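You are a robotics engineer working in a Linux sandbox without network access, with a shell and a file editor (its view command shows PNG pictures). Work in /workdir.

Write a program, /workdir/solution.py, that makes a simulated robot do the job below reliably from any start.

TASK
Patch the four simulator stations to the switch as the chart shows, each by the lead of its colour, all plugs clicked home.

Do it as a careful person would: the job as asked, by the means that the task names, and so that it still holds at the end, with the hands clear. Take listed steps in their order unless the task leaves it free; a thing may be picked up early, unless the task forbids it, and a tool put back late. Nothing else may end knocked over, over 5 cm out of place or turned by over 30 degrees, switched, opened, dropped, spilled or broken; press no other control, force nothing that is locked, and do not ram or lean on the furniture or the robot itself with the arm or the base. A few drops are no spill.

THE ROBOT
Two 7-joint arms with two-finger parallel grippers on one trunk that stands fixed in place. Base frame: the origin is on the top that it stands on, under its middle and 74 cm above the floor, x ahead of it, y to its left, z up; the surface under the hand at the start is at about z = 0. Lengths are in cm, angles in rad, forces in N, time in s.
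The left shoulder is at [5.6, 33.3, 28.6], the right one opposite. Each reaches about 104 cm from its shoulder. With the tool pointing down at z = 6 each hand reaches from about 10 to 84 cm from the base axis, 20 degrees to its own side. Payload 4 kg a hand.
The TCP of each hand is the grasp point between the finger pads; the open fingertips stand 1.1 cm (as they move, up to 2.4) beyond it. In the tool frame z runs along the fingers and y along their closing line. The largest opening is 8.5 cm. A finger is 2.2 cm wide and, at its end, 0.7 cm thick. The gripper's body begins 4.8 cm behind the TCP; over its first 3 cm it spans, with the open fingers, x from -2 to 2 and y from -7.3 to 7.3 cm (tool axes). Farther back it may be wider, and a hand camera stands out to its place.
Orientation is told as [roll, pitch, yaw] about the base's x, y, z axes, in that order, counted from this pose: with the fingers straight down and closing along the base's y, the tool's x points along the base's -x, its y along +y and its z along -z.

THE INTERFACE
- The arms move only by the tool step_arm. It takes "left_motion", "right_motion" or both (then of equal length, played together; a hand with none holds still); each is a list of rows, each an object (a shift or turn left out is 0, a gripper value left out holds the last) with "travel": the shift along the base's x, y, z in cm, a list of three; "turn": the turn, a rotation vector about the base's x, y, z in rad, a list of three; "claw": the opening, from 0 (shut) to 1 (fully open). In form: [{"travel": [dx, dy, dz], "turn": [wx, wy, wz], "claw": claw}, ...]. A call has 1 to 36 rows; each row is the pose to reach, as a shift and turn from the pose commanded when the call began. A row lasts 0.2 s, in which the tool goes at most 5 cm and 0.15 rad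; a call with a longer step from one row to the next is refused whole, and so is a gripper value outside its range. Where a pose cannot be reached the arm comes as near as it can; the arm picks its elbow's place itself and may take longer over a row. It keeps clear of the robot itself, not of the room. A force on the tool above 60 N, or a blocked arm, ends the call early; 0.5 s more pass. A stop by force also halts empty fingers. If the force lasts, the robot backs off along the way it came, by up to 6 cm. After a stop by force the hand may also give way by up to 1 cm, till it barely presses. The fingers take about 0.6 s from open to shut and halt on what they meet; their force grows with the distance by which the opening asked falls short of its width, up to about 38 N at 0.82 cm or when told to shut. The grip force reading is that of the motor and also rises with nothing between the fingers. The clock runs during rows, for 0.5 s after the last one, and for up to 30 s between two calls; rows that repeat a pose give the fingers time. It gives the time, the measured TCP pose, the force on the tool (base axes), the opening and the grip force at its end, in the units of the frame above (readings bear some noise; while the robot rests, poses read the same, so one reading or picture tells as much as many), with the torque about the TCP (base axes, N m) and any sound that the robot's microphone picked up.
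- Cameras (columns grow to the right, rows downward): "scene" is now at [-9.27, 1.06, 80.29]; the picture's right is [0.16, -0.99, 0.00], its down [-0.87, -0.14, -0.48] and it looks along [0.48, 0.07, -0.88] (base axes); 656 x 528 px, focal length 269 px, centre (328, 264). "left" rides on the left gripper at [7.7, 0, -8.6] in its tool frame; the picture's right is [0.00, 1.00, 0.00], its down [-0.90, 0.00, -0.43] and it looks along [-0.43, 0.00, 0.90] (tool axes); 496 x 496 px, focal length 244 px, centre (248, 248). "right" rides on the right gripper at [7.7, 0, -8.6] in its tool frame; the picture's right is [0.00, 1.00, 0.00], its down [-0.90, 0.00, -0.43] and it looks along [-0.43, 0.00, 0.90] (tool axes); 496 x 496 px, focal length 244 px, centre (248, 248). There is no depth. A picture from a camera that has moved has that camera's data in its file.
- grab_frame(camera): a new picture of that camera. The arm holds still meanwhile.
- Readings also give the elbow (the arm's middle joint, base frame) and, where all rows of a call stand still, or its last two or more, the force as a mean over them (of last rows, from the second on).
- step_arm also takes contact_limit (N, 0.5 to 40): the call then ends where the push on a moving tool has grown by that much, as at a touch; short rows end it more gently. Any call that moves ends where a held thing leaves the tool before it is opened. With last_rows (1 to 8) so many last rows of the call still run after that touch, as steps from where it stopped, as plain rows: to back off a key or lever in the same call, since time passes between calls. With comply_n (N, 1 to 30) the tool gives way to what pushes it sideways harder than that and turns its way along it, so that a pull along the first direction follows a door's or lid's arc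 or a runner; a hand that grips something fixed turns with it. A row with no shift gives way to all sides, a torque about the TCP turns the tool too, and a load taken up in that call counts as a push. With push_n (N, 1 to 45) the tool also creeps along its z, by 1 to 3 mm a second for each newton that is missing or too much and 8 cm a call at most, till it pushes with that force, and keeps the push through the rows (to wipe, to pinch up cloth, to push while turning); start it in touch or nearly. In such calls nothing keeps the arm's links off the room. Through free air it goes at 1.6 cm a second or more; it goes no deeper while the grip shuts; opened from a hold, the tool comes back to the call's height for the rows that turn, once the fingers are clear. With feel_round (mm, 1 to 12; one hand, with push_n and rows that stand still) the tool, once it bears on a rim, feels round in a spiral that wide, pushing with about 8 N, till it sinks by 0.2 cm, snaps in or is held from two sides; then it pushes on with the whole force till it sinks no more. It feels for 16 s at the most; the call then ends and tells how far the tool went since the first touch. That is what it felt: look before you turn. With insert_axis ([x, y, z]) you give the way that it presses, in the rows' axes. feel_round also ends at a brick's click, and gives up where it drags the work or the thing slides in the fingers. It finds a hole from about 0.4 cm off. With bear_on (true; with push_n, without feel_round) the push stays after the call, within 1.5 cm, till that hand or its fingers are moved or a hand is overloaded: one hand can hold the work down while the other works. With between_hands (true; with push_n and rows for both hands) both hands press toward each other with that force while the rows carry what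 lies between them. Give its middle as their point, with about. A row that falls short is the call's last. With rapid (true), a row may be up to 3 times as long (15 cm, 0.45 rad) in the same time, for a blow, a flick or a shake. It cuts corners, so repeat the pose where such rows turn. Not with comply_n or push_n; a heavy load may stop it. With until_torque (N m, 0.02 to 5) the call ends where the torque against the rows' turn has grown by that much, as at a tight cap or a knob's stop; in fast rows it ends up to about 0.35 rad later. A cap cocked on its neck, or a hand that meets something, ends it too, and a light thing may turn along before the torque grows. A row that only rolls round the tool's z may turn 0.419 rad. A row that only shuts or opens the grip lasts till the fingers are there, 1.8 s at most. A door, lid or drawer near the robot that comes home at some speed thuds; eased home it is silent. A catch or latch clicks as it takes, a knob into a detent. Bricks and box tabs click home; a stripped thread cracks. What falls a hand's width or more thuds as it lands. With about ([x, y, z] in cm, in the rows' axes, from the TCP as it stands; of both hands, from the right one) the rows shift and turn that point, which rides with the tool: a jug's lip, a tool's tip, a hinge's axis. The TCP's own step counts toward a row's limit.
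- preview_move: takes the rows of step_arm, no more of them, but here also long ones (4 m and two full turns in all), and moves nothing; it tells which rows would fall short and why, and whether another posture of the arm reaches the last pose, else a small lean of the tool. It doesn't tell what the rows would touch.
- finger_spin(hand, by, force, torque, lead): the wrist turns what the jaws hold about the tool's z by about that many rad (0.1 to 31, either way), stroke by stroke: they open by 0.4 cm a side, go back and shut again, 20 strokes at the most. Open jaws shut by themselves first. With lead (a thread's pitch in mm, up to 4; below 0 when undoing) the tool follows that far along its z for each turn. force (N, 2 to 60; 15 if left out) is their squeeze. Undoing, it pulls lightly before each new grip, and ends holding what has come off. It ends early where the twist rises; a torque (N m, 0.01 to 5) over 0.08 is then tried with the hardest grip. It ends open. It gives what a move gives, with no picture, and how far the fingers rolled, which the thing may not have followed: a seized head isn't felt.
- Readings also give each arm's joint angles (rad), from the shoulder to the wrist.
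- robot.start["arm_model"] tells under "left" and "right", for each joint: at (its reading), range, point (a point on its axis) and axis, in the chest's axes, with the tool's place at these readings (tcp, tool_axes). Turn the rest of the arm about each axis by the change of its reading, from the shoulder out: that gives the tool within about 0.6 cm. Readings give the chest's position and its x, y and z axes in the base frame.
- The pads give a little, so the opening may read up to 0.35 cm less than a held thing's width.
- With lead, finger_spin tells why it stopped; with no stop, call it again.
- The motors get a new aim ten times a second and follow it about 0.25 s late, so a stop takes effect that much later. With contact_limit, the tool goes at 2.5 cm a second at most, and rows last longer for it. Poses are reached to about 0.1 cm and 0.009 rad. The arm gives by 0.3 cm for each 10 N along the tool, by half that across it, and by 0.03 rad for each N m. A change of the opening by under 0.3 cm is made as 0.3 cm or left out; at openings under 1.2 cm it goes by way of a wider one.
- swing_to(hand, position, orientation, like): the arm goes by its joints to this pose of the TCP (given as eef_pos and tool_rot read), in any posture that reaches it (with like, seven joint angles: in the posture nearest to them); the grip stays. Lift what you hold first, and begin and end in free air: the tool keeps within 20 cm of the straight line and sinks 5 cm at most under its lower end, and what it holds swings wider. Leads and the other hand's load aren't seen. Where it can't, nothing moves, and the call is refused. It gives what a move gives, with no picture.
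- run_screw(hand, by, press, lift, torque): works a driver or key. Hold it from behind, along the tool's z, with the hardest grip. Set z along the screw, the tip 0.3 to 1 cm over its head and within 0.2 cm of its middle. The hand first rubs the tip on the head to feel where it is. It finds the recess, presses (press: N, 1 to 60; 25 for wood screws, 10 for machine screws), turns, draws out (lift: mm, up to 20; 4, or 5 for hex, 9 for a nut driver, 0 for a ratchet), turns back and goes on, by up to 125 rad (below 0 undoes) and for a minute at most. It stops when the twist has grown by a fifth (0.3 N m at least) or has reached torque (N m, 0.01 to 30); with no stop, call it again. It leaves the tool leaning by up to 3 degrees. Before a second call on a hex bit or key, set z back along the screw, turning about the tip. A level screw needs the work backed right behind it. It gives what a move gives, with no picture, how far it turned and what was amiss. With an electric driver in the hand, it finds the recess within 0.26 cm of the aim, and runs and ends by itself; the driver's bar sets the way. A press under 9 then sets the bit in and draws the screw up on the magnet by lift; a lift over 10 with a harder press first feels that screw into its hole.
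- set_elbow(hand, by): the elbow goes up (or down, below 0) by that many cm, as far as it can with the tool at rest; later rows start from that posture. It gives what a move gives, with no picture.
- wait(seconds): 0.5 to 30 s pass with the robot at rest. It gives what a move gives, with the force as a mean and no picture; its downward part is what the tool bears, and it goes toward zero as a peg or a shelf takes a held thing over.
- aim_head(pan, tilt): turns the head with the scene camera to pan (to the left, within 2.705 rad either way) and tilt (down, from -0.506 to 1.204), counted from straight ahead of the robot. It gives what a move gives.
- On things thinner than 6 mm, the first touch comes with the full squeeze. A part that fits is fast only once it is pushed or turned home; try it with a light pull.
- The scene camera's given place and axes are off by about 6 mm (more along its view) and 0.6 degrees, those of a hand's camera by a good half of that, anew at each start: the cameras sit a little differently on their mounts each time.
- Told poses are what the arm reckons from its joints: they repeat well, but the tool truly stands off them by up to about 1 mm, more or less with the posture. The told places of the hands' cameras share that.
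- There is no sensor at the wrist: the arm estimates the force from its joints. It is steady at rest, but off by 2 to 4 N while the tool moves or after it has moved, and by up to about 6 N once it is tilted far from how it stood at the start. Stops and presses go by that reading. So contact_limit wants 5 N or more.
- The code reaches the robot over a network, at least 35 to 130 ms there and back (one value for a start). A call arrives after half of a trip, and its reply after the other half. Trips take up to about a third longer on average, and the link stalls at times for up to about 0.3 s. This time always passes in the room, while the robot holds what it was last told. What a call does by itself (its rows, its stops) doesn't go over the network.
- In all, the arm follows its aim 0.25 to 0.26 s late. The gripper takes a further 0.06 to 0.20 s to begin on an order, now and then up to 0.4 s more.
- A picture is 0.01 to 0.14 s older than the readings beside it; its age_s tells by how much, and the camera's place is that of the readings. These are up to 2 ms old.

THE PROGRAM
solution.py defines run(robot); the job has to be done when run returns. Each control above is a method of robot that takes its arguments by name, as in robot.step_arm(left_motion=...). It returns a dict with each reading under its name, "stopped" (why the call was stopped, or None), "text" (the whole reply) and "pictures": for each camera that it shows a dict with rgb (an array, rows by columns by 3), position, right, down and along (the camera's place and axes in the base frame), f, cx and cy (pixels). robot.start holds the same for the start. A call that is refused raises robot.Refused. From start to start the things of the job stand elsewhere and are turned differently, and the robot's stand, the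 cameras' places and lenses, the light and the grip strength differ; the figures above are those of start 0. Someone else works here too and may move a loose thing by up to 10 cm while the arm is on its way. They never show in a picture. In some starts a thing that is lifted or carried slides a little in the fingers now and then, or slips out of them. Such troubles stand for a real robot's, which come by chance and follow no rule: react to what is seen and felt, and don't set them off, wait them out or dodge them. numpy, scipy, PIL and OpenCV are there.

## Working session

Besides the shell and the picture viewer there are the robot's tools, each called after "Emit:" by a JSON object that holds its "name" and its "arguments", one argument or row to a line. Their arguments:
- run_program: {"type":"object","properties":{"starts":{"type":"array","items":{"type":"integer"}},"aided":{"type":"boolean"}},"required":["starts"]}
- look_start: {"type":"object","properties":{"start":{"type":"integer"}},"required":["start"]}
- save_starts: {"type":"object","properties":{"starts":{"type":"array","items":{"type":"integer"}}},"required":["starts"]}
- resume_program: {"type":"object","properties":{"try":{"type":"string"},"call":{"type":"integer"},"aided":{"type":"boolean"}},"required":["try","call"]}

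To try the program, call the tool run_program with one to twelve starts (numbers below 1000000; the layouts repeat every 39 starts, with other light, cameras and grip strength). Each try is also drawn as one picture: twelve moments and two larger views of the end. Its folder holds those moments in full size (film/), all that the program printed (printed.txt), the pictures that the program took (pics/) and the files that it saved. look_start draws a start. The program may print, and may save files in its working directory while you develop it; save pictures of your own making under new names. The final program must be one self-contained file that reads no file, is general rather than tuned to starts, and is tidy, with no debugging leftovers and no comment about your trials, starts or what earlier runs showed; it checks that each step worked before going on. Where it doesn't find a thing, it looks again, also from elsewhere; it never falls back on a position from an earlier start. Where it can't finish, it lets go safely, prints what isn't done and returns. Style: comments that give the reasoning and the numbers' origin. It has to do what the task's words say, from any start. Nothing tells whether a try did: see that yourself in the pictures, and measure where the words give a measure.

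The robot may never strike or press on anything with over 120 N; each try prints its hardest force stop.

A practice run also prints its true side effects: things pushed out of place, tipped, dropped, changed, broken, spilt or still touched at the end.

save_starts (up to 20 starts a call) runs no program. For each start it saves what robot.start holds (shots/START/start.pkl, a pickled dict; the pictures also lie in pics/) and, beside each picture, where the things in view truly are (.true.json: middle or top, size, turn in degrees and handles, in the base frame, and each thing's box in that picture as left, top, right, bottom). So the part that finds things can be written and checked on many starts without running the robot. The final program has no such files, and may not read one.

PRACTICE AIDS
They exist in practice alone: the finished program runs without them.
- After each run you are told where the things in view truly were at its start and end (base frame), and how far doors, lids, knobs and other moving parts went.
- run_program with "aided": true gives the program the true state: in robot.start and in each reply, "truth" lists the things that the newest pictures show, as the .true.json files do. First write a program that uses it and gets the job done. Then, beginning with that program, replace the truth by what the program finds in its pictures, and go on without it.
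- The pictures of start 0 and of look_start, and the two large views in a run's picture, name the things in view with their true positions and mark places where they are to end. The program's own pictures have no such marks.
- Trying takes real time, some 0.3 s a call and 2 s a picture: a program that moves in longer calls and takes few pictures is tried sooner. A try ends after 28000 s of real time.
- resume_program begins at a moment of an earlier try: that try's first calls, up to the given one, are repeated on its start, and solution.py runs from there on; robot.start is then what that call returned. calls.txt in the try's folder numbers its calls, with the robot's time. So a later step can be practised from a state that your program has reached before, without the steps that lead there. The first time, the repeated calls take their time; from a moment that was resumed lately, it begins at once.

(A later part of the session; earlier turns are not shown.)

```bash
cd /workdir && cat src/b_plan.py src/c_route.py
```

```text
# ---------------------------------------------------------------- arms and room

def _mirrored(balls):
    return [(x, side * y, z, r) for x, y, z, r in balls for side in (1, -1)]


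# Balls (x, y, z, radius; tool frame) that cover the hand opened by up to 3 cm,
# measured in side views.  The first FINGER_BALLS may come close to things.
HAND_BALLS = np.array(
    _mirrored([(0.7, 1.9, 1.95, 0.45), (-0.7, 1.9, 1.95, 0.45), (0, 1.75, 0.4, 0.95)])
    + _mirrored([(0, 3.5, -2.7, 0.9), (0, 4.5, -4.7, 0.9), (0, 5.3, -6.8, 1.2), (0, 1.8, -4.5, 2.1),
                 (6.3, 2.6, -15.6, 2.2)])
    + [(0, 0, -8, 3.2), (0, 0, -12, 4.1), (0, 0, -17, 4.0), (0, 0, -22, 4.0), (0, 0, -26.5, 4.5),
       (8.2, 0, -10, 2.0), (-3.8, 0, -10, 2.0)])
FINGER_BALLS = 6
LINK_RADII = np.array([5.2, 4.6, 4.6, 4.8, 6.5, 5.2, 5.2, 5.2])    # wrist to upper arm
BALL_RADII = np.r_[HAND_BALLS[:, 3], LINK_RADII]
HAND_AND_WRIST = len(HAND_BALLS) + 1
# Fingers may touch; the hand's pose is known well, the links' only to 0.6 cm.
BALL_MARGINS = np.r_[[-0.25] * FINGER_BALLS, [0.2] * (len(HAND_BALLS) - FINGER_BALLS), [1.0] * len(LINK_RADII)]
COARSE_BALLS = np.r_[4, 5, 10, 11, 14:len(BALL_RADII)]
JOINT_MARGIN = 0.1              # nearer to a joint's end the arm leaves its predicted way


class Linkage:
    """Kinematics of one arm, for many postures at once."""

    def __init__(self, model, chest):
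        self.rest = np.array(model["at"])
        self.low, self.high = np.array(model["range"]).T
        self.points = np.array(model["point"]) + chest
        self.axes = unit(np.array(model["axis"]))
        self.tool = pose(np.array(model["tcp"]) + chest,
                         Rotation.from_matrix(np.array(model["tool_axes"]).T).as_matrix())
        self.skews = np.cross(np.eye(3), self.axes[:, None])
        self.seeds = np.random.default_rng(0).uniform([-2.2, 0.1, -2, 0.6, -3, -2, -3], [2.2, 1.5, 2, 2.4, 3, 2, 3], (70, 7))
        self.column = np.array([[*self.points[0, :2], z, r] for z, r in
                                ((3, 5.0), (9, 5.0), (15, 5.0), (21, 5.2), (self.points[1, 2], 6.8))])

    def forward(self, q):
        """Tool poses, joint points and joint axes."""
        axes, shift = np.tile(np.eye(3), (len(q), 1, 1)), np.zeros((len(q), 3))
        points, directions = [], []
        for i, skew in enumerate(self.skews):
            point = axes @ self.points[i] + shift
            points.append(point)
            directions.append(axes @ self.axes[i])
            angle = (q[:, i] - self.rest[i])[:, None, None]
            axes = axes @ (np.eye(3) + np.sin(angle) * skew + (1 - np.cos(angle)) * (skew @ skew))
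            shift = point - axes @ self.points[i]
        return pose(shift, axes) @ self.tool, np.stack(points, 1), np.stack(directions, 1)

    def step(self, q, goal, damping=1e-5):
        """The least joint motion toward the goal, which is how the arm follows rows."""
        tool, points, axes = self.forward(q)
        error = np.c_[(goal[..., :3, 3] - tool[:, :3, 3]) / 50, turn_between(tool, goal)]
        jac = np.concatenate([np.cross(axes, tool[:, None, :3, 3] - points) / 50, axes], 2)
        gram = np.swapaxes(jac, 1, 2) @ jac + damping * np.eye(6)
        return (jac @ np.linalg.solve(gram, error[..., None]))[..., 0], np.linalg.norm(error, axis=1)

    def solve(self, goals, seeds):
        """Postures for the goals, searched from the seeds, and which of them were found."""
        q = seeds.copy()
        for _ in range(30):
            change, error = self.step(q, goals, 2e-3)
            q += change / np.maximum(1, np.abs(change).max(1, keepdims=True) / 0.5)
            q[:, ::2] = (q[:, ::2] + np.pi) % (2 * np.pi) - np.pi
            q[:, 1::2] = np.clip(q[:, 1::2], self.low[1::2], self.high[1::2])
        return q, (error < 2e-3) & (q[:, 1] > -0.3)     # the mirrored shoulder adds only long swings

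    def joint_slack(self, q):
        return np.minimum(q - self.low, self.high - q).min(1) - JOINT_MARGIN

    def balls(self, q):
        """Middles of the balls that cover the moving part of the arm (see BALL_RADII)."""
        tool, points, _ = self.forward(q)
        hand = HAND_BALLS[:, :3] @ np.swapaxes(tool[:, :3, :3], 1, 2) + tool[:, None, :3, 3]
        shoulder, elbow, wrist = points[:, 1], points[:, 3], points[:, 5]
        links = [wrist + s * (elbow - wrist) for s in (0, 0.25, 0.5, 0.75, 1)]
        links += [elbow + s * (shoulder - elbow) for s in (0.2, 0.4, 0.6)]
        return np.concatenate([hand, np.stack(links, 1)], 1)


def _gap_to_balls(points, balls):
    squares = ((points ** 2).sum(-1)[..., None] - 2 * points @ balls[:, :3].T
               + (balls[:, :3] ** 2).sum(-1))
    return (np.sqrt(np.maximum(squares, 0)) - balls[:, 3]).min(-1)


def _gap_to_box(points, low, high):
    excess = np.maximum(np.array(low) - points, points - np.array(high))
    return np.linalg.norm(np.maximum(excess, 0), axis=-1) + np.minimum(excess.max(-1), 0)


def gap_to_boxes(rail, points):
    local = (points - rail[:3, 3]) @ rail[:3, :3]
    return _gap_to_box(local, (-BOX_FRONT, RAIL_RIGHT, -9), (BOX_BACK, RAIL_LEFT, BOX_TOP))


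class Room:
    """What an arm has to keep clear of: bench, boxes, chart, mast and the other arm."""

    # Foot, bracket and pole of the head's mast, from hand camera pictures.
    MAST = np.array([(0, 0, 2, 5.2), (2.8, 0, 8, 3.2)]
                    + [(-1.5 - 0.15 * h, 0, 10 + h, 3.2) for h in range(0, 70, 5)])

    def __init__(self, rail, chart, filled_ports, linkage, other_linkage, other_joints):
        self.rail, self.chart, self.linkage = rail, chart, linkage
        other = np.c_[other_linkage.balls(other_joints[None])[0], BALL_RADII + 1.0][COARSE_BALLS]
        self.robot = np.vstack([self.MAST, other_linkage.column, other])
        self.plugs = np.array([(0, PORT_OFFSETS[i], BOX_TOP + h, r) for i in filled_ports
                               for h, r in ((0.8, 0.7), (1.7, 0.7), (2.8, 0.45))])

    def gaps(self, points, aloft=False):
        """Distance to the nearest thing; aloft, loose and plugged cords count as well."""
        local = (points - self.rail[:3, 3]) @ self.rail[:3, :3]
        y, z = local[..., 1], local[..., 2]
        chart = np.maximum((points - self.chart[:3, 3]) @ self.chart[:3, 2], z - CHART_HEIGHT - 1.5)
        # Other people's things, up to 13 cm tall, begin a hand's length beside the rail.
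        clutter = np.maximum((z + y - RAIL_RIGHT + 13) * 0.7, z - 13)
        gaps = [z - 6 * aloft, chart - 2 * aloft, clutter, gap_to_boxes(self.rail, points) - 3 * aloft,
                _gap_to_balls(points, self.robot)]
        if len(self.plugs):
            gaps.append(_gap_to_balls(local, self.plugs))
            if aloft:
                gaps.append(_gap_to_box(local, (-8, RAIL_RIGHT, 0), (20, RAIL_LEFT, 22)))
        return np.min(gaps, 0)

    def hand_fits(self, tools):
        points = HAND_BALLS[:, :3] @ np.swapaxes(tools[..., :3, :3], -1, -2) + tools[..., None, :3, 3]
        return (self.gaps(points) > (BALL_RADII + BALL_MARGINS)[:len(HAND_BALLS)]).all(-1)

    def wrist_fits(self, points):
        return self.gaps(points) > LINK_RADII[0] + 1

    def slack(self, q, aloft=False):
        """Spare room of postures in cm, below 0 if too tight; 0.1 rad of a joint counts as 1 cm."""
        points = self.linkage.balls(q)
        gaps = self.gaps(points, aloft) - BALL_RADII - BALL_MARGINS
        own = _gap_to_balls(points[:, :HAND_AND_WRIST], self.linkage.column) - BALL_RADII[:HAND_AND_WRIST] - 1
        # The hand works close to things by design: where it fits, its room doesn't rank postures.
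        hand = gaps[:, :len(HAND_BALLS)].min(1)
        return np.min([np.where(hand < 0, hand, np.inf), gaps[:, len(HAND_BALLS):].min(1), own.min(1),
                       10 * self.linkage.joint_slack(q)], 0)

    def trace(self, q, waypoints, least=np.inf):
        """Follow straight ways through the waypoints; gives the end postures and the least slack."""
        q = q.copy()
        least = least + np.zeros(len(q))
        last = self.linkage.forward(q)[0]
        for waypoint in waypoints:
            waypoint = np.broadcast_to(waypoint, last.shape)
            alive = np.flatnonzero(least > 0)
            count = steps_between(last[alive], waypoint[alive], 3.5, 0.2) if len(alive) else 0
            for k in range(1, count + 1):
                goal = blend(last[alive], waypoint[alive], k / count)
                change, _ = self.linkage.step(q[alive], goal)
                touch_up, _ = self.linkage.step(q[alive] + change, goal)
                q[alive] += change + touch_up
                # A joint that has to race means a way too near to a singular posture.
                calm = 10 * (0.6 - np.abs(change).max(1) - 3 * np.abs(touch_up).max(1))
                least[alive] = np.min([least[alive], self.slack(q[alive]), calm], 0)
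                alive = alive[least[alive] > 0]
                if not len(alive):
                    break
            last = waypoint
        return q, least

    def postures(self, goal, near):
        """The distinct postures that reach a pose with room to spare."""
        q, found = self.linkage.solve(goal, np.vstack([near, self.linkage.seeds]))
        kept = []
        for posture in q[found & (self.slack(q) > 0)]:
            if all(np.abs(posture - other).max() > 0.25 for other in kept):
                kept.append(posture)
        return np.array(kept).reshape(-1, 7)

    def swing_is_clear(self, a, b):
        """For pairs of postures: is the straight way of the joints free?"""
        a, b = np.broadcast_arrays(np.atleast_2d(a), np.atleast_2d(b))
        count = int(np.abs(b - a).max() / 0.1) + 2
        way = (a[:, None] + np.linspace(0, 1, count)[:, None] * (b - a)[:, None]).reshape(-1, 7)
        clear = self.linkage.balls(way)[:, :HAND_AND_WRIST, 0].min(1) > -15    # only the front has been seen
        for aloft in (False, True):
            slack = self.slack(way, aloft).reshape(len(a), count)
            clear &= (slack >= np.minimum(slack[:, [0, -1]].min(1, keepdims=True), 0) - 0.05).ravel()
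        return clear.reshape(len(a), count).all(1)

    def swings(self, a, b):
        """Postures to swing through from a to b, or None; detours are tried shortest first."""
        if self.swing_is_clear(a, b)[0]:
            return [b]
        rng = np.random.default_rng(0)
        vias = a + rng.uniform(0, 1, (900, 7)) * (b - a) + rng.normal(size=(900, 7)) * rng.uniform(0.1, 1, (900, 1))
        vias = vias[self.slack(vias, aloft=True) > 0]
        vias = vias[np.argsort(swing_length(a, vias) + swing_length(vias, b))]
        for batch in np.array_split(vias, len(vias) // 25 + 1):
            if len(batch):
                batch = batch[self.swing_is_clear(a, batch)]
            if len(batch):
                batch = batch[self.swing_is_clear(batch, b)]
            if len(batch):
                return [batch[0], b]
        return None


def swing_length(a, b):
    """The slowest joint sets a swing's time; the shoulder's joints count more, as they sweep more room."""
    change = np.abs(b - a)
    return change.max(-1) + 0.3 * change[..., :4].sum(-1)

# ---------------------------------------------------------------- routes of a plug

SEATED_HEIGHT = BOX_TOP + BOOT_HALF[0]                  # of the boot's middle
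CARRY_HEIGHT = SEATED_HEIGHT + NOSE_LENGTH + 0.35       # the nose just clears the boxes
# Leans of the fingers from the plug's axis, the best first.  A flatter hand meets the bench
# when it takes the plug; a steeper one meets it with its camera when it plugs in.
PLUGGING_LEANS = np.radians([54, 46, 62, 38, 70, 30, 24])
CARRYING_LEANS = np.radians([80, 62, 100, 48, 118, 34])

# A route: the posture over the plug, the plug's frame and the lean of the grip, the frame's
# pose at the goal, the hand's turn about the vertical, and for a port the level run before it.
Route = namedtuple("Route", "cost posture frame lean goal swivel run_in")


def _heading_and_tilt(tools):
    axes = tools[..., :3, :3] @ TOOL_DOWN
    quaternion = Rotation.from_matrix(axes).as_quat()
    heading = 2 * np.arctan2(quaternion[..., 2:3], quaternion[..., 3:])
    return heading, Rotation.from_matrix(turn(-heading * Z) @ axes).as_rotvec()


def swivel_between(a, b, near=0.0):
    """The hand's turn about the vertical from a to b; of the possible ones, that nearest to the one given."""
    change = (_heading_and_tilt(b)[0] - _heading_and_tilt(a)[0])[..., 0]
    return near + (change - near + np.pi) % (2 * np.pi) - np.pi


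def carry(a, b, swivel):
    """Tool poses from a to b on a straight line, with heading and tilt changing evenly."""
    (heading, tilt), (_, end_tilt) = _heading_and_tilt(a), _heading_and_tilt(b)
    swivel = swivel_between(a, b, swivel)[..., None]
    return [pose(a[..., :3, 3] + share * (b[..., :3, 3] - a[..., :3, 3]),
                 turn((heading + share * swivel) * Z) @ turn(tilt + share * (end_tilt - tilt)) @ TOOL_DOWN)
            for share in (0.2, 0.4, 0.6, 0.8, 1.0)]


def grip_frames(plug):
    """The plug's frame for each way that the hand could come at it, the best first."""
    frames = []
    for quarter in range(4):
        axes = plug[:3, :3] @ turn(quarter * np.pi / 2 * X)
        roll = np.arctan2(axes[2, 1], axes[2, 2])
        if abs(axes[2, 0]) > 0.9:                       # standing: any face will do
            frames.append((0.0, pose(plug[:3, 3], axes)))
            continue
        # Closing fingers turn the plug flat between them, so the hand need not match its roll:
        # it follows a little, or rolls to keep its knuckles off a box.
        for hand_roll in (np.clip(roll, -0.15, 0.15), -0.2, 0.2, -0.38, 0.38):
            if abs(hand_roll - roll) < 0.8:
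                frames.append((abs(hand_roll) + 0.3 * abs(hand_roll - roll),
                               pose(plug[:3, 3], axes @ turn((hand_roll - roll) * X))))
    return [frame for _, frame in sorted(frames, key=lambda item: item[0])]


def off_bench(tool):
    """The same pose, raised if a corner of the open fingers would meet the bench."""
    corners = np.array([(x, y, FINGER_REACH) for x in (-FINGER_HALF_WIDTH, FINGER_HALF_WIDTH) for y in (-1.8, 1.8)])
    lowest = (corners @ tool[2, :3]).min() + tool[2, 3]
    return shifted(tool, max(0.0, 0.1 - lowest) * Z)


def grasp_pose(frame, lean):
    return off_bench(frame @ grip_pose(lean))


def followed(frame, plug):
    """A grip's frame moved onto a newer sighting of its plug, keeping the hand's roll."""
    return pose(plug[:3, 3], turn(np.cross(frame[:3, 0], plug[:3, 0])) @ frame[:3, :3])


def raised(tools, plugs):
    """The same poses with the plug at carrying height."""
    return shifted(tools, np.maximum(CARRY_HEIGHT - plugs[..., 2:3, 3], 4.0) * Z)


def is_wide_grip(frame, plug):
    """Do fingers that close along the frame's y take the plug across its wide side?"""
    return abs(frame[:3, 1] @ plug[:3, 1]) > np.sqrt(0.5)


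def seat_poses(rail, port, wide_grip):
    """Poses of the gripped plug's frame in a port; the port's wide side lies along the row."""
    tops = [-X, X] if wide_grip else [-Y, Y]
    return [rail @ plug_pose([0, PORT_OFFSETS[port], SEATED_HEIGHT], -Z, top) for top in tops]


def docking_way(seated_tool, run_in):
    """In front of the port, over it, in it, and drawn back.

    The plug comes in level from the front, under the arches of other leads;
    its nose sweeps away a cord that lies on the port.
    """
    over = shifted(seated_tool, (CARRY_HEIGHT - SEATED_HEIGHT) * Z)
    return shifted(over, -run_in * X), over, seated_tool, shifted(seated_tool, -4.5 * seated_tool[:3, 2])


class Chains:
    """Many trial motions at once: each has a posture, the pose it stands at, its slack, cost and choices."""

    def __init__(self, **columns):
        self.__dict__.update(columns)

    def __len__(self):
        return len(self.q)

    def where(self, index, **more):
        return Chains(**{**{name: column[index] for name, column in vars(self).items()}, **more})

    def both_ways_round(self, goal):
        """Each chain with the short turn toward its goal, and with the long one where that may be of use."""
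        short = swivel_between(self.tool, goal)
        wide = np.flatnonzero(np.abs(short) > 1.4)
        index = np.r_[np.arange(len(self)), wide]
        swivel = np.r_[short, short[wide] - np.copysign(2 * np.pi, short[wide])]
        return self.where(index, cost=self.cost[index] + 0.8 * np.abs(swivel), swivel=swivel)

    def follow(self, room, waypoints):
        """The chains that get through the waypoints."""
        q, slack = room.trace(self.q, waypoints, self.slack)
        alive = slack > 0
        return self.where(alive, q=q[alive], slack=slack[alive],
                          tool=np.broadcast_to(waypoints[-1], self.tool.shape)[alive])

    def best(self):
        cost = self.cost - 1.5 * np.minimum(self.slack, 2.0)
        return self.where(np.argmin(cost), cost=cost.min())


class RoutePlanner:
    """Finds a grip and postures in which one arm can take a plug all the way to its goal."""

    def __init__(self, room, joints):
        self.room, self.joints = room, joints

    def may_reach(self, tools):
        """A quick test: the wrist, 31 cm behind the TCP, between elbow folded and elbow stretched."""
        wrist = tools[..., :3, 3] - 31 * tools[..., :3, 2]
        far = np.linalg.norm(wrist - self.room.linkage.points[1], axis=-1)
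        return (far > 25) & (far < 72.5) & self.room.hand_fits(tools) & self.room.wrist_fits(wrist)

    def lifts(self, plug, leans):
        """For each lean that fits: the plug's frame, the lean and the chains that have lifted the plug."""
        frames = grip_frames(plug)
        for rank, lean in enumerate(leans):
            fitting = [(frame, grasp) for frame in frames for grasp in [grasp_pose(frame, lean)]
                       if grasp[2, 2] < -0.35 and self.may_reach(grasp)]
            for frame, grasp in fitting[:2]:
                above = raised(grasp, frame)
                q = self.room.postures(above, self.joints)
                chains = Chains(q=q, first=q, tool=np.tile(above, (len(q), 1, 1)), slack=np.full(len(q), np.inf),
                                cost=0.6 * swing_length(self.joints, q) + 0.3 * rank + 12 * abs(frame[2, 1]))
                chains = chains.follow(self.room, [grasp, above]) if len(q) else chains
                if len(chains):
                    yield frame, lean, chains
                    break

    def dock(self, chains, frame, lean, seats):
        """The best Route by which one of the chains goes on into a seat; or None."""
        for rank, seat in enumerate(seats):
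            for run_in in (4.0, 1.0):
                front, *rest = docking_way(seat @ grip_pose(lean), run_in)
                if self.may_reach(np.array([front, *rest])).all():
                    going = chains.both_ways_round(front)
                    going = going.follow(self.room, carry(going.tool, front, going.swivel) + rest)
                    if len(going):
                        best = going.best()
                        return Route(best.cost + rank + (run_in < 2), best.first, frame, lean, seat, best.swivel, run_in)
        return None

    def to_ports(self, plug, seats_of):
        """(Route, port) for each lean and port that work; seats_of(frame) gives {port: its seats}."""
        for frame, lean, chains in self.lifts(plug, PLUGGING_LEANS):
            for port, seats in seats_of(frame).items():
                route = self.dock(chains, frame, lean, seats)
                if route:
                    yield route, port

    def onward(self, tool, frame, lean, seats):
        """The Route into a seat for a plug that is already lifted; or None."""
        here = self.joints[None]
        return self.dock(Chains(q=here, first=here, tool=tool[None], slack=np.array([np.inf]), cost=np.zeros(1)),
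                         frame, lean, seats)

    def to_spot(self, lifts, spot):
        """The Route by which one of the lifts lays the plug on a spot of the bench; or None."""
        for frame, lean, chains in lifts:
            goal = grasp_pose(spot, lean)
            if self.may_reach(goal):
                going = chains.both_ways_round(goal)
                going = going.follow(self.room, carry(going.tool, raised(goal, spot), going.swivel) + [goal])
                if len(going):
                    best = going.best()
                    return Route(best.cost, best.first, frame, lean, spot, best.swivel, None)
        return None
```

```bash
cd /workdir && cat src/d_arm.py src/e_rail.py src/f_chart.py
```

```text
# ---------------------------------------------------------------- driving an arm

CAMERA_IN_TOOL = np.array([7.7, 0.0, -8.6])
PARKED = np.array([-1.6, 0.45, -1.0, 1.5, 0.4, 1.4, 2.3])   # elbow out, hand high beside the rail


class View:
    """A picture and the pose of its camera; a hand's picture also knows the hand's pose and opening."""

    def __init__(self, picture, mount=np.eye(4), tool=None, opening=None):
        axes = np.c_[picture["right"], picture["down"], picture["along"]]
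        self.rgb = np.ascontiguousarray(picture["rgb"], np.uint8)
        self.told = pose(picture["position"], Rotation.from_matrix(axes).as_matrix())
        self.camera = self.told @ mount
        self.focal = picture["f"]
        self.centre = np.array([picture["cx"], picture["cy"]]) - 0.5
        self.tool, self.opening = tool, opening

    def project(self, points, camera=None):
        camera = self.camera if camera is None else camera
        local = (points - camera[:3, 3]) @ camera[:3, :3]
        return self.centre + self.focal * local[..., :2] / np.maximum(local[..., 2:], 0.1)

    def rays(self, pixels):
        local = (np.asarray(pixels) - self.centre) / self.focal
        return unit(local @ self.camera[:3, :2].T + self.camera[:3, 2])

    def at_height(self, pixels, z):
        rays = self.rays(pixels)
        return self.camera[:3, 3] + rays * (z - self.camera[2, 3]) / np.minimum(rays[..., 2:], -1e-3)

    def scale_at(self, point):
        """Pixels to the cm."""
        return self.focal / max((point - self.camera[:3, 3]) @ self.camera[:3, 2], 0.1)

    def sample(self, points, image=None):
        """The picture's values at a grid of points; 0 outside it."""
        pixels = np.clip(self.project(points), -9, 2000).astype(np.float32)
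        return cv2.remap(self.rgb if image is None else image, pixels[..., 0], pixels[..., 1], cv2.INTER_LINEAR)

    @cached_property
    def colours(self):
        return colour_strengths(self.rgb)

    @cached_property
    def unhidden(self):
        """1 where the camera's own hand can't be in the way."""
        mask = np.ones(self.rgb.shape[:2], np.uint8)
        if self.tool is not None:
            gap = self.opening / 2
            tip = FINGER_REACH - 1.3 * (self.opening / FULL_OPENING) ** 2
            # Finger, its joint, the links and the palm, as boxes (low and high corner) in the tool's frame.
            boxes = [((-1.2, gap, -2.5), (1.2, gap + 1.2, tip + 0.1)),
                     ((-1.4, gap + 0.1, -4.0), (1.5, gap + 3.2, tip - 4.1)),
                     ((-2.0, 0.6, -8.0), (2.0, 7.3, tip - 6.0))]
            for low, high in boxes + [((-2.2, -2.0, -8.0), (2.2, 2.0, -5.5))]:
                for side in (1, -1):
                    corners = np.array(list(product(*zip(low, high)))) * [1, side, 1]
                    pixels = self.project(placed(self.tool, corners))
                    cv2.fillConvexPoly(mask, cv2.convexHull(np.clip(pixels, -3000, 3000).astype(np.int32)), 0)
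        return mask


class Arm:
    """One arm: its latest readings and its moves."""

    def __init__(self, robot, side):
        self.robot, self.side = robot, side
        self.linkage = Linkage(robot.start["arm_model"][side], np.array(robot.start["chest position"]))
        self.mount = np.eye(4)      # the camera's true pose in the frame of its told one
        self.rail = None            # the rail as this arm has measured it
        self.parked = False
        self.trail = []             # the poses that its rows have passed
        self.read(robot.start)

    def read(self, reply):
        axes = Rotation.from_euler("xyz", reply[self.side + "_tool_rot"]).as_matrix() @ TOOL_DOWN
        self.tool = pose(reply[self.side + "_eef_pos"], axes)
        self.joints = np.array(reply[self.side + "_joint angles"])
        self.opening = reply[self.side + "_gripper_width"]
        self.force = np.array(reply[self.side + "_force"])
        return reply

    def play(self, rows, **options):
        try:
            return self.read(self.robot.step_arm(**{self.side + "_motion": rows}, **options))
        except self.robot.Refused as refusal:
            raise Setback(f"a move was refused: {refusal}") from None

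    def rows_through(self, waypoints, pace):
        """Poses for successive rows: up to 3.2 cm and 0.12 rad apart, gathering and losing speed gently."""
        way = [self.tool, *waypoints]
        lengths = [max(np.linalg.norm(b[:3, 3] - a[:3, 3]) / 3.2, np.linalg.norm(turn_between(a, b)) / 0.12, 1e-6)
                   for a, b in zip(way, way[1:])]
        marks = np.r_[0, np.cumsum(lengths)]
        count = int(np.ceil(marks[-1] / pace)) + (2 if marks[-1] > 0.3 * pace else 0)
        speeds = np.minimum(np.minimum(np.arange(count) + 1, count - np.arange(count)), 3)
        poses = []
        for done in np.cumsum(speeds) / speeds.sum() * marks[-1]:
            leg = min(np.searchsorted(marks, done) - 1, len(lengths) - 1)
            poses.append(blend(way[leg], way[leg + 1], (done - marks[leg]) / lengths[leg]))
        return poses

    def rows_to(self, poses):
        return [{"travel": list(p[:3, 3] - self.tool[:3, 3]), "turn": list(turn_between(self.tool, p))} for p in poses]

    def can_follow(self, waypoints):
        """The robot's own verdict on a way."""
        try:
            return "fall short" not in self.robot.preview_move(**{self.side + "_motion": self.rows_to(waypoints)})["text"]
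        except self.robot.Refused:
            return False

    def move(self, waypoints, pace=1.0, **options):
        """Straight ways through the waypoints.  Gives False if a contact_limit ended the move."""
        self.parked = False
        poses = self.rows_through(waypoints, pace)
        for part in np.array_split(poses, (len(poses) - 1) // 22 + 1):     # under half a turn a call
            stopped = self.play(self.rows_to(part), **options)["stopped"]
            misses = np.linalg.norm(part[:, :3, 3] - self.tool[:3, 3], axis=1) \
                + 10 * np.linalg.norm(turn_between(part, self.tool), axis=1)
            self.trail += list(part[:misses.argmin() + 1])
            if stopped and "contact_limit" in options:
                return False
            if stopped:
                raise Setback(f"the {self.side} arm was stopped: {stopped}")
            if not self.is_at(part[-1], 0.8, 0.08):
                raise Setback(f"the {self.side} arm fell short of its way")
        return True

    def is_at(self, goal, distance, angle):
        return (np.linalg.norm(goal[:3, 3] - self.tool[:3, 3]) < distance
                and np.linalg.norm(turn_between(self.tool, goal)) < angle)

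    def set_opening(self, opening):
        self.play([{"claw": opening / FULL_OPENING}])

    def swing(self, postures, goal=None):
        """By the joints through the postures, in pieces short enough to stay on the way that was checked."""
        self.parked = False
        start = self.joints
        for i, posture in enumerate(postures):
            count = int(np.abs(posture - start)[:6].max() / 1.0) + 1
            for k in range(1, count + 1):
                like = start + (posture - start) * k / count
                last = goal is not None and i == len(postures) - 1 and k == count
                target = goal if last else self.linkage.forward(like[None])[0][0]
                angles = Rotation.from_matrix(target[:3, :3] @ TOOL_DOWN).as_euler("xyz")
                try:
                    reply = self.read(self.robot.swing_to(hand=self.side, position=list(target[:3, 3]),
                                                          orientation=list(angles), like=list(like)))
                except self.robot.Refused as refusal:
                    raise Setback(f"a swing was refused: {refusal}") from None
                if reply["stopped"]:
                    raise Setback(f"the {self.side} arm was stopped: {reply['stopped']}")
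            start = posture

    def picture(self):
        return View(self.robot.grab_frame(camera=self.side)["pictures"][self.side], self.mount, self.tool, self.opening)


def viewing_pose(target, distance, heading, tilt=(0.0, 0.0)):
    """A tool pose whose camera has the target 14 degrees off the fingers' line, where they never hide it."""
    axes = turn(np.r_[tilt, 0.0]) @ turn(heading * Z) @ TOOL_DOWN
    return pose(target - axes @ (CAMERA_IN_TOOL + distance * np.array([-0.24, 0.0, 0.97])), axes)

# ---------------------------------------------------------------- seeing the rail and the chart

PORT_HALF = np.array([0.45, 0.63])          # of a port's dark window: across the row, along it


def plane_grid(frame, forward, leftward, per_cm, height=0.0):
    """Points of a frame's x-y plane as seen from the robot: far rows first, left columns first."""
    xs = np.arange(forward[1], forward[0] - 1e-6, -1 / per_cm)
    ys = np.arange(leftward[1], leftward[0] - 1e-6, -1 / per_cm)
    return placed(frame, np.stack(np.broadcast_arrays(xs[:, None], ys, height), -1))


def grey(rgb):
    return rgb.astype(np.float32).mean(-1)


def port_points(rail):
    return placed(rail, [(0, y, BOX_TOP) for y in PORT_OFFSETS])


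def glimpse_rail(view):
    """The rail to about 2 cm, from afar: a navy block with a row of white boxes on its right."""
    grid = plane_grid(np.eye(4), (15, 70), (-70, 80), 2, BOX_TOP)
    colours = view.sample(grid) / np.median(view.rgb.reshape(-1, 3), 0).clip(1)
    navy = np.clip((colours[..., 2] - colours[..., :2].max(-1)) / (colours.sum(-1) + 0.3), 0, 0.1) * 10
    block = ndimage.uniform_filter(navy, (18, 32))
    beside = np.roll(ndimage.uniform_filter(colours.min(-1), (12, 40)), -44, 1)
    score = block * np.clip(beside, 0, 1)
    best = np.unravel_index(score.argmax(), score.shape)
    if score[best] < 0.25:
        return None
    # The block's front face shows too, so its middle lies about on the row of ports.
    return pose([grid[best][0], grid[best][1] - PORT_OFFSETS[2], 0], np.eye(3))


def _window_edge(half_rows, half_columns, per_cm):
    """A picture of the distance in cm from a port window's edge, below 0 inside."""
    rows, columns = np.mgrid[-half_rows:half_rows + 1, -half_columns:half_columns + 1] / per_cm
    return np.maximum(np.abs(rows) - PORT_HALF[0], np.abs(columns) - PORT_HALF[1]).astype(np.float32)


def _edges(view, grid, per_cm):
    """Edge strength; glare can make a window lighter than its box, but its edges stay."""
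    image = np.log(view.sample(grid, grey(view.rgb)) + 25)
    edges = ndimage.gaussian_gradient_magnitude(image, 0.06 * per_cm)
    return (edges * ndimage.minimum_filter(view.sample(grid, view.unhidden), 7)).astype(np.float32)


def align_rail(view, rail):
    """The rail to a few mm, by the row of dark windows in the white stations; None if that isn't seen."""
    per_cm, reach, rim = 8, 5, 1.5
    pattern = np.tanh(_window_edge(round(rim * per_cm), round(rim * per_cm), per_cm) / 0.25)
    best_score, best = 0.62, None
    for yaw in np.arange(-0.2, 0.21, 0.02):
        turned, scores = rail @ pose([0, 0, 0], turn(yaw * Z)), 0
        for y in PORT_OFFSETS[SWITCH_PORTS:]:
            grid = plane_grid(turned, (-rim - reach, rim + reach), (y - rim - reach, y + rim + reach), per_cm, BOX_TOP)
            scores += cv2.matchTemplate(view.sample(grid, grey(view.rgb)), pattern, cv2.TM_CCOEFF_NORMED) / STATIONS
        _, score, _, (column, row) = cv2.minMaxLoc(scores)
        if score > best_score:
            best_score, best = score, turned @ pose([reach - row / per_cm, reach - column / per_cm, 0], np.eye(3))
    return best


def spot_ports(view, rail, reach):
    """{port: its middle in the picture} for the open ports seen within reach of where they should be."""
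    per_cm, found = 25, {}
    pattern = np.exp(-(_window_edge(20, 24, per_cm) / 0.11) ** 2)
    for port, y in enumerate(PORT_OFFSETS):
        grid = plane_grid(rail, (-0.8 - reach, 0.8 + reach), (y - 0.96 - reach, y + 0.96 + reach), per_cm, BOX_TOP)
        scores = cv2.matchTemplate(_edges(view, grid, per_cm), pattern, cv2.TM_CCOEFF_NORMED)
        _, score, _, (column, row) = cv2.minMaxLoc(scores)
        if score > 0.48:
            top = np.where(scores > score - 0.03, scores - score + 0.03, 0)
            row, column = ndimage.center_of_mass(top)
            found[port] = view.project(placed(rail, [reach - row / per_cm, y + reach - column / per_cm, BOX_TOP]))
    return found


def calibrate(views, rail):
    """The camera's mount and the rail's pose that explain the ports in all views; None if none does.

    The hand turns between the views, which tells a shifted camera from a shifted rail.
    """
    expected = np.array([0.4, 0.4, 0.4, 0.007, 0.007, 0.007])       # the mounts' stated scatter

    def unpack(x):
        return nudged(np.eye(4), x[:6]), rail @ pose([x[6], x[7], 0], turn(x[8] * Z))

    def misfit(x):
        mount, moved = unpack(x)
        points = port_points(moved)
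        pixels = [view.project(points[port], view.told @ mount) - pixel for view, port, pixel in sightings]
        return np.r_[np.ravel(pixels) / 0.5, x[:6] / expected]

    for reach in (1.0, 0.32):
        sightings = [(view, port, pixel) for view in views for port, pixel in spot_ports(view, rail, reach).items()]
        if len(sightings) < 4 * len(views):
            return None
        fit = least_squares(misfit, np.zeros(9), loss="soft_l1", x_scale=np.r_[expected, 0.4, 0.4, 0.01])
        mount, rail = unpack(fit.x)
        for view in views:
            view.camera = view.told @ mount
    return (mount, rail) if np.median(np.abs(fit.fun[:-6])) < 2 else None

# ---------------------------------------------------------------- reading the chart

# Hues in degrees (middle, half width).  The gaps leave out the orange cloth and the navy switch.
HUES = {"red": (359, 14), "yellow": (48, 12), "green": (138, 30), "purple": (272, 24)}


def colour_strengths(rgb):
    """{colour: picture of how far each pixel lies from grey toward it}, with the colour cast taken out."""
    image = rgb.astype(np.float32)
    samples = image[::4, ::4].reshape(-1, 3)
    # Bench, wall, paper and stations are all neutral, and they fill most of the lighter half.
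    light = np.median(samples[samples.min(1) >= np.percentile(samples.min(1), 55)], 0).clip(1)
    hue, saturation, value = np.moveaxis(cv2.cvtColor(image / light, cv2.COLOR_RGB2HSV), -1, 0)
    chroma = saturation * value
    return {name: chroma * (np.abs((hue - middle + 180) % 360 - 180) < half) * (saturation > 0.16)
            for name, (middle, half) in HUES.items()}


def chart_face(rail, foot, yaw):
    """The chart's frame: x up its slope from the bench, y along it, z out of its face."""
    return rail @ pose([foot, -8.0, 0], turn(yaw * Z) @ turn((np.arctan(CHART_SLOPE) - np.pi / 2) * Y))


def locate_chart(views, rail):
    """The plane on which the views' prints fall together; None if they do on none."""
    greys = [cv2.GaussianBlur(grey(view.rgb), (0, 0), 1.2) for view in views]

    def agreement(foot, yaw):
        grid = plane_grid(chart_face(rail, foot, yaw), (6, 22), (-13, 13), 3)
        seen = [(view.sample(grid, image), view.sample(grid, view.unhidden) > 0) for view, image in zip(views, greys)]
        pairs = [(a[both], b[both]) for (a, in_a), (b, in_b) in combinations(seen, 2) for both in [in_a & in_b]
                 if both.sum() > 400]
        return np.average([np.corrcoef(a, b)[0, 1] for a, b in pairs], weights=[len(a) for a, _ in pairs]) if pairs else 0

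    foot, yaw = 10.0, 0.0
    for feet, yaws in ((np.arange(-5, 5.1, 0.5), (-0.08, 0, 0.08)), (np.arange(-0.6, 0.7, 0.15), np.arange(-0.08, 0.09, 0.016))):
        score, foot, yaw = max((agreement(foot + a, yaw + b), foot + a, yaw + b) for a in feet for b in yaws)
    return chart_face(rail, foot, yaw) if score > 0.7 else None


def lettering(view, grid):
    """The light print on the dark plate in the grid's middle, cut out at a fixed size; None if it is partly hidden."""
    patch = view.sample(grid, grey(view.rgb))
    seen = view.sample(grid, view.unhidden) > 0
    if seen.mean() < 0.7:
        return None
    dark = patch < np.percentile(patch[seen], (10, 97)).mean()
    labels, _ = ndimage.label(dark & seen)
    rows, columns = labels.shape
    middle = labels[rows // 3:-rows // 3, columns // 4:-columns // 4]
    if not middle.any():
        return None
    plate = np.zeros(labels.shape, np.uint8)
    cv2.fillConvexPoly(plate, cv2.convexHull(cv2.findNonZero(np.uint8(labels == np.bincount(middle[middle > 0]).argmax()))), 1)
    _, marks, boxes, _ = cv2.connectedComponentsWithStats(np.uint8(~dark & ndimage.binary_erosion(plate, iterations=2)))
    # Slivers of the plate's light surround are lower or thinner than letters.
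    letters = np.isin(marks, np.flatnonzero((boxes[:, 3] > rows / 8) & (boxes[:, 4] > 1.5 * boxes[:, 3]))[1:])
    if not letters.any() or (ndimage.binary_dilation(letters, iterations=4) & ~seen).any():
        return None
    left, top, width, height = cv2.boundingRect(np.uint8(letters))
    cut = cv2.resize(patch[top:top + height, left:left + width], (64, 16), interpolation=cv2.INTER_AREA)
    cut = cv2.GaussianBlur(cut, (0, 0), 1.0).ravel()
    return unit(cut - cut.mean())


def port_labels(views, rail):
    """For each port the cut-outs of its digit or its station's name, printed on the box behind it."""
    labels = []
    for port, y in enumerate(PORT_OFFSETS):
        behind, half = ((1.0, 3.35), 1.3) if port < SWITCH_PORTS else ((1.6, 4.2), 2.4)
        grid = plane_grid(rail, behind, (y - half, y + half), 20, BOX_TOP)
        labels.append([cut for view in views for cut in [lettering(view, grid)] if cut is not None])
    return labels


def chart_rows(views, chart):
    """{colour: (cut-outs of the digit left of its stripe, cut-outs of the name right of it)}."""
    grid, rows = plane_grid(chart, (0, 28), (-32, 32), 6), {}
    for view in views:
        for colour, strength in view.colours.items():
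            _, _, boxes, _ = cv2.connectedComponentsWithStats(np.uint8(view.sample(grid, strength) > 0.15))
            for left, top, width, height, area in boxes[1:]:
                # A whole stripe is about 17 cm long and level.
                if 14 * 6 < width < 20 * 6 and area > 0.6 * width * height:
                    up, start, end = 28 - (top + height / 2) / 6, 32 - left / 6, 32 - (left + width) / 6
                    for cuts, span in zip(rows.setdefault(colour, ([], [])), ((start, start + 6.5), (end - 15.5, end))):
                        cut = lettering(view, plane_grid(chart, (up - 2.0, up + 3.0), span, 10))
                        cuts += [] if cut is None else [cut]
    return rows


def read_chart(rows, labels):
    """{colour: (switch port, station port)} by matching print with print; None if any match is in doubt."""
    if len(rows) != STATIONS or not all(labels) or not all(all(row) for row in rows.values()):
        return None
    ports = []
    for side, among in enumerate((range(SWITCH_PORTS), range(SWITCH_PORTS, len(PORT_OFFSETS)))):
        likeness = np.array([[np.max(np.array(row[side]) @ np.array(labels[port]).T) for port in among]
                             for row in rows.values()])
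        best, second = np.sort(likeness, 1)[:, :-3:-1].T
        chosen = likeness.argmax(1)
        if len(set(chosen)) < STATIONS or (best < 0.6).any() or (best - second < 0.08).any():
            return None
        ports.append([among[i] for i in chosen])
    return dict(zip(rows, zip(*ports)))
```

```bash
cd /workdir && cat src/g_plug.py src/h_bench.py
```

```text
# ---------------------------------------------------------------- seeing the plugs

def _ring(x, radius):
    return [(x, radius * np.cos(a), radius * np.sin(a)) for a in np.arange(8) * np.pi / 4]


_CORNERS = np.array(list(product((-1, 1), repeat=3)))
# Convex parts of a plug, as points in its frame; the boot's edges are rounded by 2 mm.
BOOT = np.vstack([_CORNERS * (BOOT_HALF - 0.17 * (1 - keep)) for keep in np.eye(3)])
RELIEF = np.array(_ring(-BOOT_HALF[0], 0.52) + _ring(-BOOT_HALF[0] - RELIEF_LENGTH, 0.27))
STUB = np.array(_ring(-BOOT_HALF[0], CORD_RADIUS) + _ring(-BOOT_HALF[0] - 2.0, CORD_RADIUS))
NOSE = _CORNERS * [NOSE_LENGTH / 2, 0.65, 0.4] + (BOOT_HALF[0] + NOSE_LENGTH / 2) * X
COLOURED = 0.12                 # a lead's strength is 0.3 to 0.9, the bench's under 0.05
FREE = np.array([2.0, 2.0, 2.0, 1.0, 1.0, 1.0])         # how far a fit may stray from its guess

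Sighting = namedtuple("Sighting", "pose misfit")


def _inside(view, points, pixels):
    """How far each pixel lies inside the outline of a convex part, in pixels."""
    outline = view.project(points)
    outline = outline[cv2.convexHull(outline.astype(np.float32), returnPoints=False)[:, 0]]
    edges = np.roll(outline, -1, 0) - outline
    normals = unit(np.c_[-edges[:, 1], edges[:, 0]] + 1e-9)
    return (pixels @ normals.T - (outline * normals).sum(1)).min(1)


def _covered(view, plug, pixels):
    """How far each pixel would have the plug's colour; seen from the front, the nose hides some of it."""
    depth = np.max([_inside(view, placed(plug, part), pixels) for part in (BOOT, RELIEF, STUB)], 0)
    if (view.camera[:3, 3] - plug[:3, 3]) @ plug[:3, 0] > BOOT_HALF[0]:
        depth = np.minimum(depth, -_inside(view, placed(plug, NOSE), pixels))
    return 0.5 + 0.5 * np.tanh(depth / max(1.0, view.scale_at(plug[:3, 3]) / 12))


def _evidence(view, colour, plug):
    """Pixels round the plug, how far each has its colour, and their weights; None if it is mostly hidden."""
    scale = view.scale_at(plug[:3, 3])
    stride = int(scale / 12) + 1
    outline = view.project(placed(plug, np.vstack([BOOT, RELIEF])))
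    low, high = np.int_(outline.min(0) - 0.9 * scale), np.int_(outline.max(0) + 0.9 * scale)
    size = np.array(view.rgb.shape[1::-1])
    if (low < -0.9 * scale).any() or (high > size + 0.9 * scale).any():
        return None
    low, high = np.maximum(low, 0), np.minimum(high, size)
    pixels = np.mgrid[low[0]:high[0]:stride, low[1]:high[1]:stride].reshape(2, -1).T
    at = pixels[:, 1], pixels[:, 0]
    strength = view.colours[colour][at]
    own = strength > COLOURED
    others = np.any([image[at] > COLOURED for name, image in view.colours.items() if name != colour], 0)
    known = (view.unhidden[at] > 0) & ~others
    if known[_covered(view, plug, pixels) > 0.5].mean() < 0.5:
        return None
    full = 0.85 * np.percentile(strength[own], 60) if own.any() else 1.0
    return pixels, np.minimum(strength / full, 1), (known | own) * stride / 12


def fit_plug(views, colour, guess, leeway=FREE, rounds=2):
    """The pose whose outline best fills the colour in the views; None if no view shows the place.

    The misfit is the worst view's share of the outline that is wrongly filled or spills over.
    """
    plug = guess

    def misfit(change):
        moved = nudged(guess, change)
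        errors = [weights * (_covered(view, moved, pixels) - filled) for view, pixels, filled, weights in seen]
        return np.r_[np.concatenate(errors), 0.15 * change / leeway]

    change = np.zeros(6)
    for _ in range(rounds):
        seen = [(view, *found) for view in views for found in [_evidence(view, colour, plug)] if found]
        if not seen:
            return None
        change = least_squares(misfit, change + 1e-3, x_scale=0.2, max_nfev=14, ftol=1e-3).x
        plug = nudged(guess, change)
    shares = []
    for view, pixels, filled, weights in seen:
        covered = _covered(view, plug, pixels)
        near = _inside(view, placed(plug, BOOT), pixels) > -0.35 * view.scale_at(plug[:3, 3])
        shares.append((weights * near * np.abs(covered - filled)).sum() / ((weights * near * covered).sum() + 1e-6))
    return Sighting(plug, max(shares))


def _thick_places(views, colour, is_open):
    """Points where all views that can see them show the colour as thick as a boot, the likeliest first."""
    radii = [ndimage.distance_transform_edt(view.colours[colour] > COLOURED).astype(np.float32) for view in views]
    places = []
    for view, radius in zip(views, radii):
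        smooth = ndimage.gaussian_filter(radius, 1.5)
        rows, columns = np.nonzero((smooth == ndimage.maximum_filter(smooth, 9)) & (radius > 2.9))
        for pixel in zip(columns, rows):
            points = view.at_height(np.array(pixel), np.arange(0.3, min(view.camera[2, 3] - 8, 24), 0.15)[:, None])
            votes, voters = 0, 0
            for other, other_radius in zip(views, radii):
                depth = (points - other.camera[:3, 3]) @ other.camera[:3, 2]
                cm = other.sample(points[None], other_radius)[0] * depth / other.focal
                sees = (other.sample(points[None], other.unhidden)[0] > 0) & is_open(points, other.camera[:3, 3])
                votes = votes + sees * np.where((cm > 0.42) & (cm < 1.15), np.minimum(cm, 0.75), -1.0)
                voters = voters + sees
            votes = np.where(voters > 1, votes, 0)
            if len(points) and votes.max() > 1.0:
                places.append((votes.max(), points[votes > votes.max() - 0.03].mean(0)))
    kept = []
    for _, place in sorted(places, key=lambda item: -item[0]):
        if all(np.linalg.norm(place - other) > 1.2 for other in kept):
            kept.append(place)
    return kept


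def _likely_noses(views, colour, place):
    """The nose's two likeliest directions: colour goes on behind the boot, and ends before it."""
    k = np.arange(300) + 0.5
    rise = 1 - k / 150
    noses = np.c_[np.sqrt(1 - rise ** 2)[:, None] * np.c_[np.cos(2.39996 * k), np.sin(2.39996 * k)], rise]
    along, signs = np.array([(-2.6, 1), (-2.1, 1), (-1.6, 1), (0.9, 1), (1.9, -1), (2.4, -1)]).T
    points = place + noses[:, None] * along[:, None]
    scores = sum(np.minimum(view.sample(points, cv2.GaussianBlur(view.colours[colour], (0, 0), 1)), 0.3) @ signs
                 for view in views)
    best = noses[scores.argmax()]
    return best, noses[np.where(noses @ best < 0.7, scores, -np.inf).argmax()]


def find_plugs(views, colour, is_open):
    """The plugs of a colour that two or more views agree on, the surest first.

    is_open(points, eye) tells where a plug could be and be seen from the eye.
    """
    found = []
    for place in _thick_places(views, colour, is_open)[:6]:
        clear = [view for view in views if is_open(place[None], view.camera[:3, 3])[0]]
        guesses = [plug_pose(place, nose, unit(Z + 1e-3 * X - nose[2] * nose)) for nose in _likely_noses(clear, colour, place)]
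        guesses = [pose(place, Rotation.from_matrix(guess[:3, :3]).as_matrix()) for guess in guesses]
        fits = [fit for guess in guesses for fit in [fit_plug(clear, colour, guess, rounds=1)] if fit]
        if fits:
            best = min(fits, key=lambda fit: fit.misfit).pose
            fits = [fit_plug(clear, colour, best @ pose([0, 0, 0], turn(roll * X))) for roll in (0, np.pi / 4)]
            found += sorted(filter(None, fits), key=lambda fit: fit.misfit)[:1]
    kept = []
    for fit in sorted(found, key=lambda fit: fit.misfit):
        if fit.misfit < 0.3 and all(np.linalg.norm(fit.pose[:3, 3] - other.pose[:3, 3]) > 1.1 for other in kept):
            kept.append(fit)
    return kept

# ---------------------------------------------------------------- the job

class Bench:
    """What is known of the bench, and the moves through free air."""

    def __init__(self, robot):
        self.robot = robot
        self.arms = [Arm(robot, "right"), Arm(robot, "left")]
        self.rail = None
        self.chart = None
        self.filled = {}            # port: colour of the lead that has clicked into it

    def other(self, arm):
        return self.arms[arm is self.arms[0]]

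    def room(self, arm, other_joints=None):
        other = self.other(arm)
        chart = chart_face(self.rail, 6.5, 0.0) if self.chart is None else self.chart       # cautious until measured
        return Room(self.rail if arm.rail is None else arm.rail, chart, self.filled, arm.linkage,
                    other.linkage, other.joints if other_joints is None else other_joints)

    def travel(self, arm, posture, goal=None):
        way = self.room(arm).swings(arm.joints, posture)
        if way is None:
            raise Setback(f"no free way for the {arm.side} arm")
        arm.swing(way, goal)

    def park(self, arm):
        """Out of the other arm's way, with the wrist left as it is if that is shorter."""
        if not arm.parked:
            flipped = PARKED * [1, 1, 1, 1, 1, -1, 1] - [0, 0, 0, 0, np.pi, 0, 0]
            options = np.array([PARKED, flipped, flipped + [0, 0, 0, 0, 5.6, 0, 0]])
            options[:, 6] = np.clip(arm.joints[6], -2.6, 2.6)
            self.travel(arm, options[np.argmin(swing_length(arm.joints, options))])
            arm.parked = True

    def best_reach(self, arm, goals, costs):
        """Of the poses, the one best reached high above everything: (cost, posture, pose), or None."""
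        room = self.room(arm, PARKED)
        seeds = np.array([arm.joints, [0.3, 0.6, -0.3, 1.6, 0.2, 1.3, 2.0], [0.3, 0.6, -0.3, 1.6, 0.2, 1.3, -1.0]])
        goals, costs = np.repeat(goals, len(seeds), 0), np.repeat(costs, len(seeds))
        q, found = arm.linkage.solve(goals, np.resize(seeds, (len(goals), 7)))
        slack = room.slack(q, aloft=True)
        costs = np.where(found & (slack > 0), costs + swing_length(arm.joints, q) - 0.3 * np.minimum(slack, 3), np.inf)
        best = np.argmin(costs)
        return (costs[best], q[best], goals[best]) if np.isfinite(costs[best]) else None

    def aim(self, arm, target, distance, headings, tilt=(0.0, 0.0)):
        """The best viewpoint on a target; the hand may lean by 20 degrees more to get there."""
        leans = [(0, 0), (0.35, 0), (-0.35, 0), (0, 0.35), (0, -0.35)]
        goals = [viewing_pose(target, distance, heading, np.add(tilt, lean)) for heading in headings for lean in leans]
        return self.best_reach(arm, np.array(goals), np.tile([0, 1, 1, 1, 1], len(headings)))

    def view_from(self, arm, viewpoint):
        self.park(self.other(arm))
        self.travel(arm, *viewpoint[1:])
        return arm.picture()

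    def find_rail(self):
        """The rail's rough place, from the head; if it isn't seen, from other angles."""
        self.rail = glimpse_rail(View(self.robot.start["pictures"]["scene"]))
        for pan in (0.2, 0.7, -0.4):
            if self.rail is None:
                self.robot.aim_head(pan=pan, tilt=1.0)
                self.rail = glimpse_rail(View(self.robot.grab_frame(camera="scene")["pictures"]["scene"]))
        if self.rail is None:
            raise Setback("the switch was not found")

    def survey(self, arm):
        """Measure the rail with this arm's camera, and that camera's mount with it; gives the views."""
        stations, middle, switch = placed(self.rail, [(0, y, BOX_TOP) for y in (-13, -5, 5)])
        for distance in (0, 3, 7):
            sights = [(middle, 25, (0, 0.2, -0.2)), (stations, 21, (0.75, 0.6)), (switch, 21, (-0.75, -0.6))]
            views = []
            for target, far, headings in sights:
                viewpoint = (self.aim(arm, target, far + distance, headings)
                             or self.aim(arm, middle, far + distance + 4, headings))
                if viewpoint:
                    views.append(self.view_from(arm, viewpoint))
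            rail = align_rail(views[0], self.rail) if len(views) > 1 else None
            found = rail is not None and calibrate(views, rail)
            if found:
                arm.mount, arm.rail = found
                self.rail = arm.rail
                return views
        raise Setback(f"the {arm.side} camera could not measure the ports")

    def study_chart(self, arm, views):
        """Where the chart stands, and {colour: its two ports}; more views are added until it is legible."""
        for y, height, far in ((-12, 15, 27), (-2, 15, 27), (-20, 13, 25), (6, 13, 25), (-8, 16, 34), (-8, 10, 24)):
            viewpoint = self.aim(arm, placed(self.rail, [9 + CHART_SLOPE * height, y, height]), far, (0, 0.2, -0.2), (0, -0.4))
            if viewpoint:
                views = views + [self.view_from(arm, viewpoint)]
                chart = locate_chart(views, arm.rail) if len(views) > 4 else None
                patches = chart is not None and read_chart(chart_rows(views, chart), port_labels(views, arm.rail))
                if patches:
                    self.chart = chart
                    return patches
        raise Setback("the chart could not be read")

    def is_open(self, points, eye):
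        """Could a plug be at these points, and be seen there past the boxes?"""
        lines = points[:, None] + unit(eye - points)[:, None] * np.arange(0.5, 14, 0.7)[:, None]
        off_chart = (points - self.chart[:3, 3]) @ self.chart[:3, 2] > 0.35
        return off_chart & (gap_to_boxes(self.rail, lines).min(1) > 0)

    def look_at(self, arm, target, distance=30):
        """Two views of a place, some 15 cm apart."""
        views = []
        for tilt in sorted([(0.24, 0.08), (-0.24, -0.12)], key=lambda tilt: tilt[0] * (arm.tool[1, 3] - target[1])):
            for far in (distance, distance + 7):
                viewpoint = self.aim(arm, target, far, (0, 0.4, -0.4, 0.8, -0.8), tilt)
                if viewpoint:
                    views.append(self.view_from(arm, viewpoint))
                    break
        return views

    def back_away(self, arm, shifts):
        """Take the first of the straight ways that is free."""
        room = self.room(arm)
        for shift in shifts:
            goal = shifted(arm.tool, shift)
            if room.trace(arm.joints[None], [goal])[1][0] > 0:
                arm.move([goal])
                return
```

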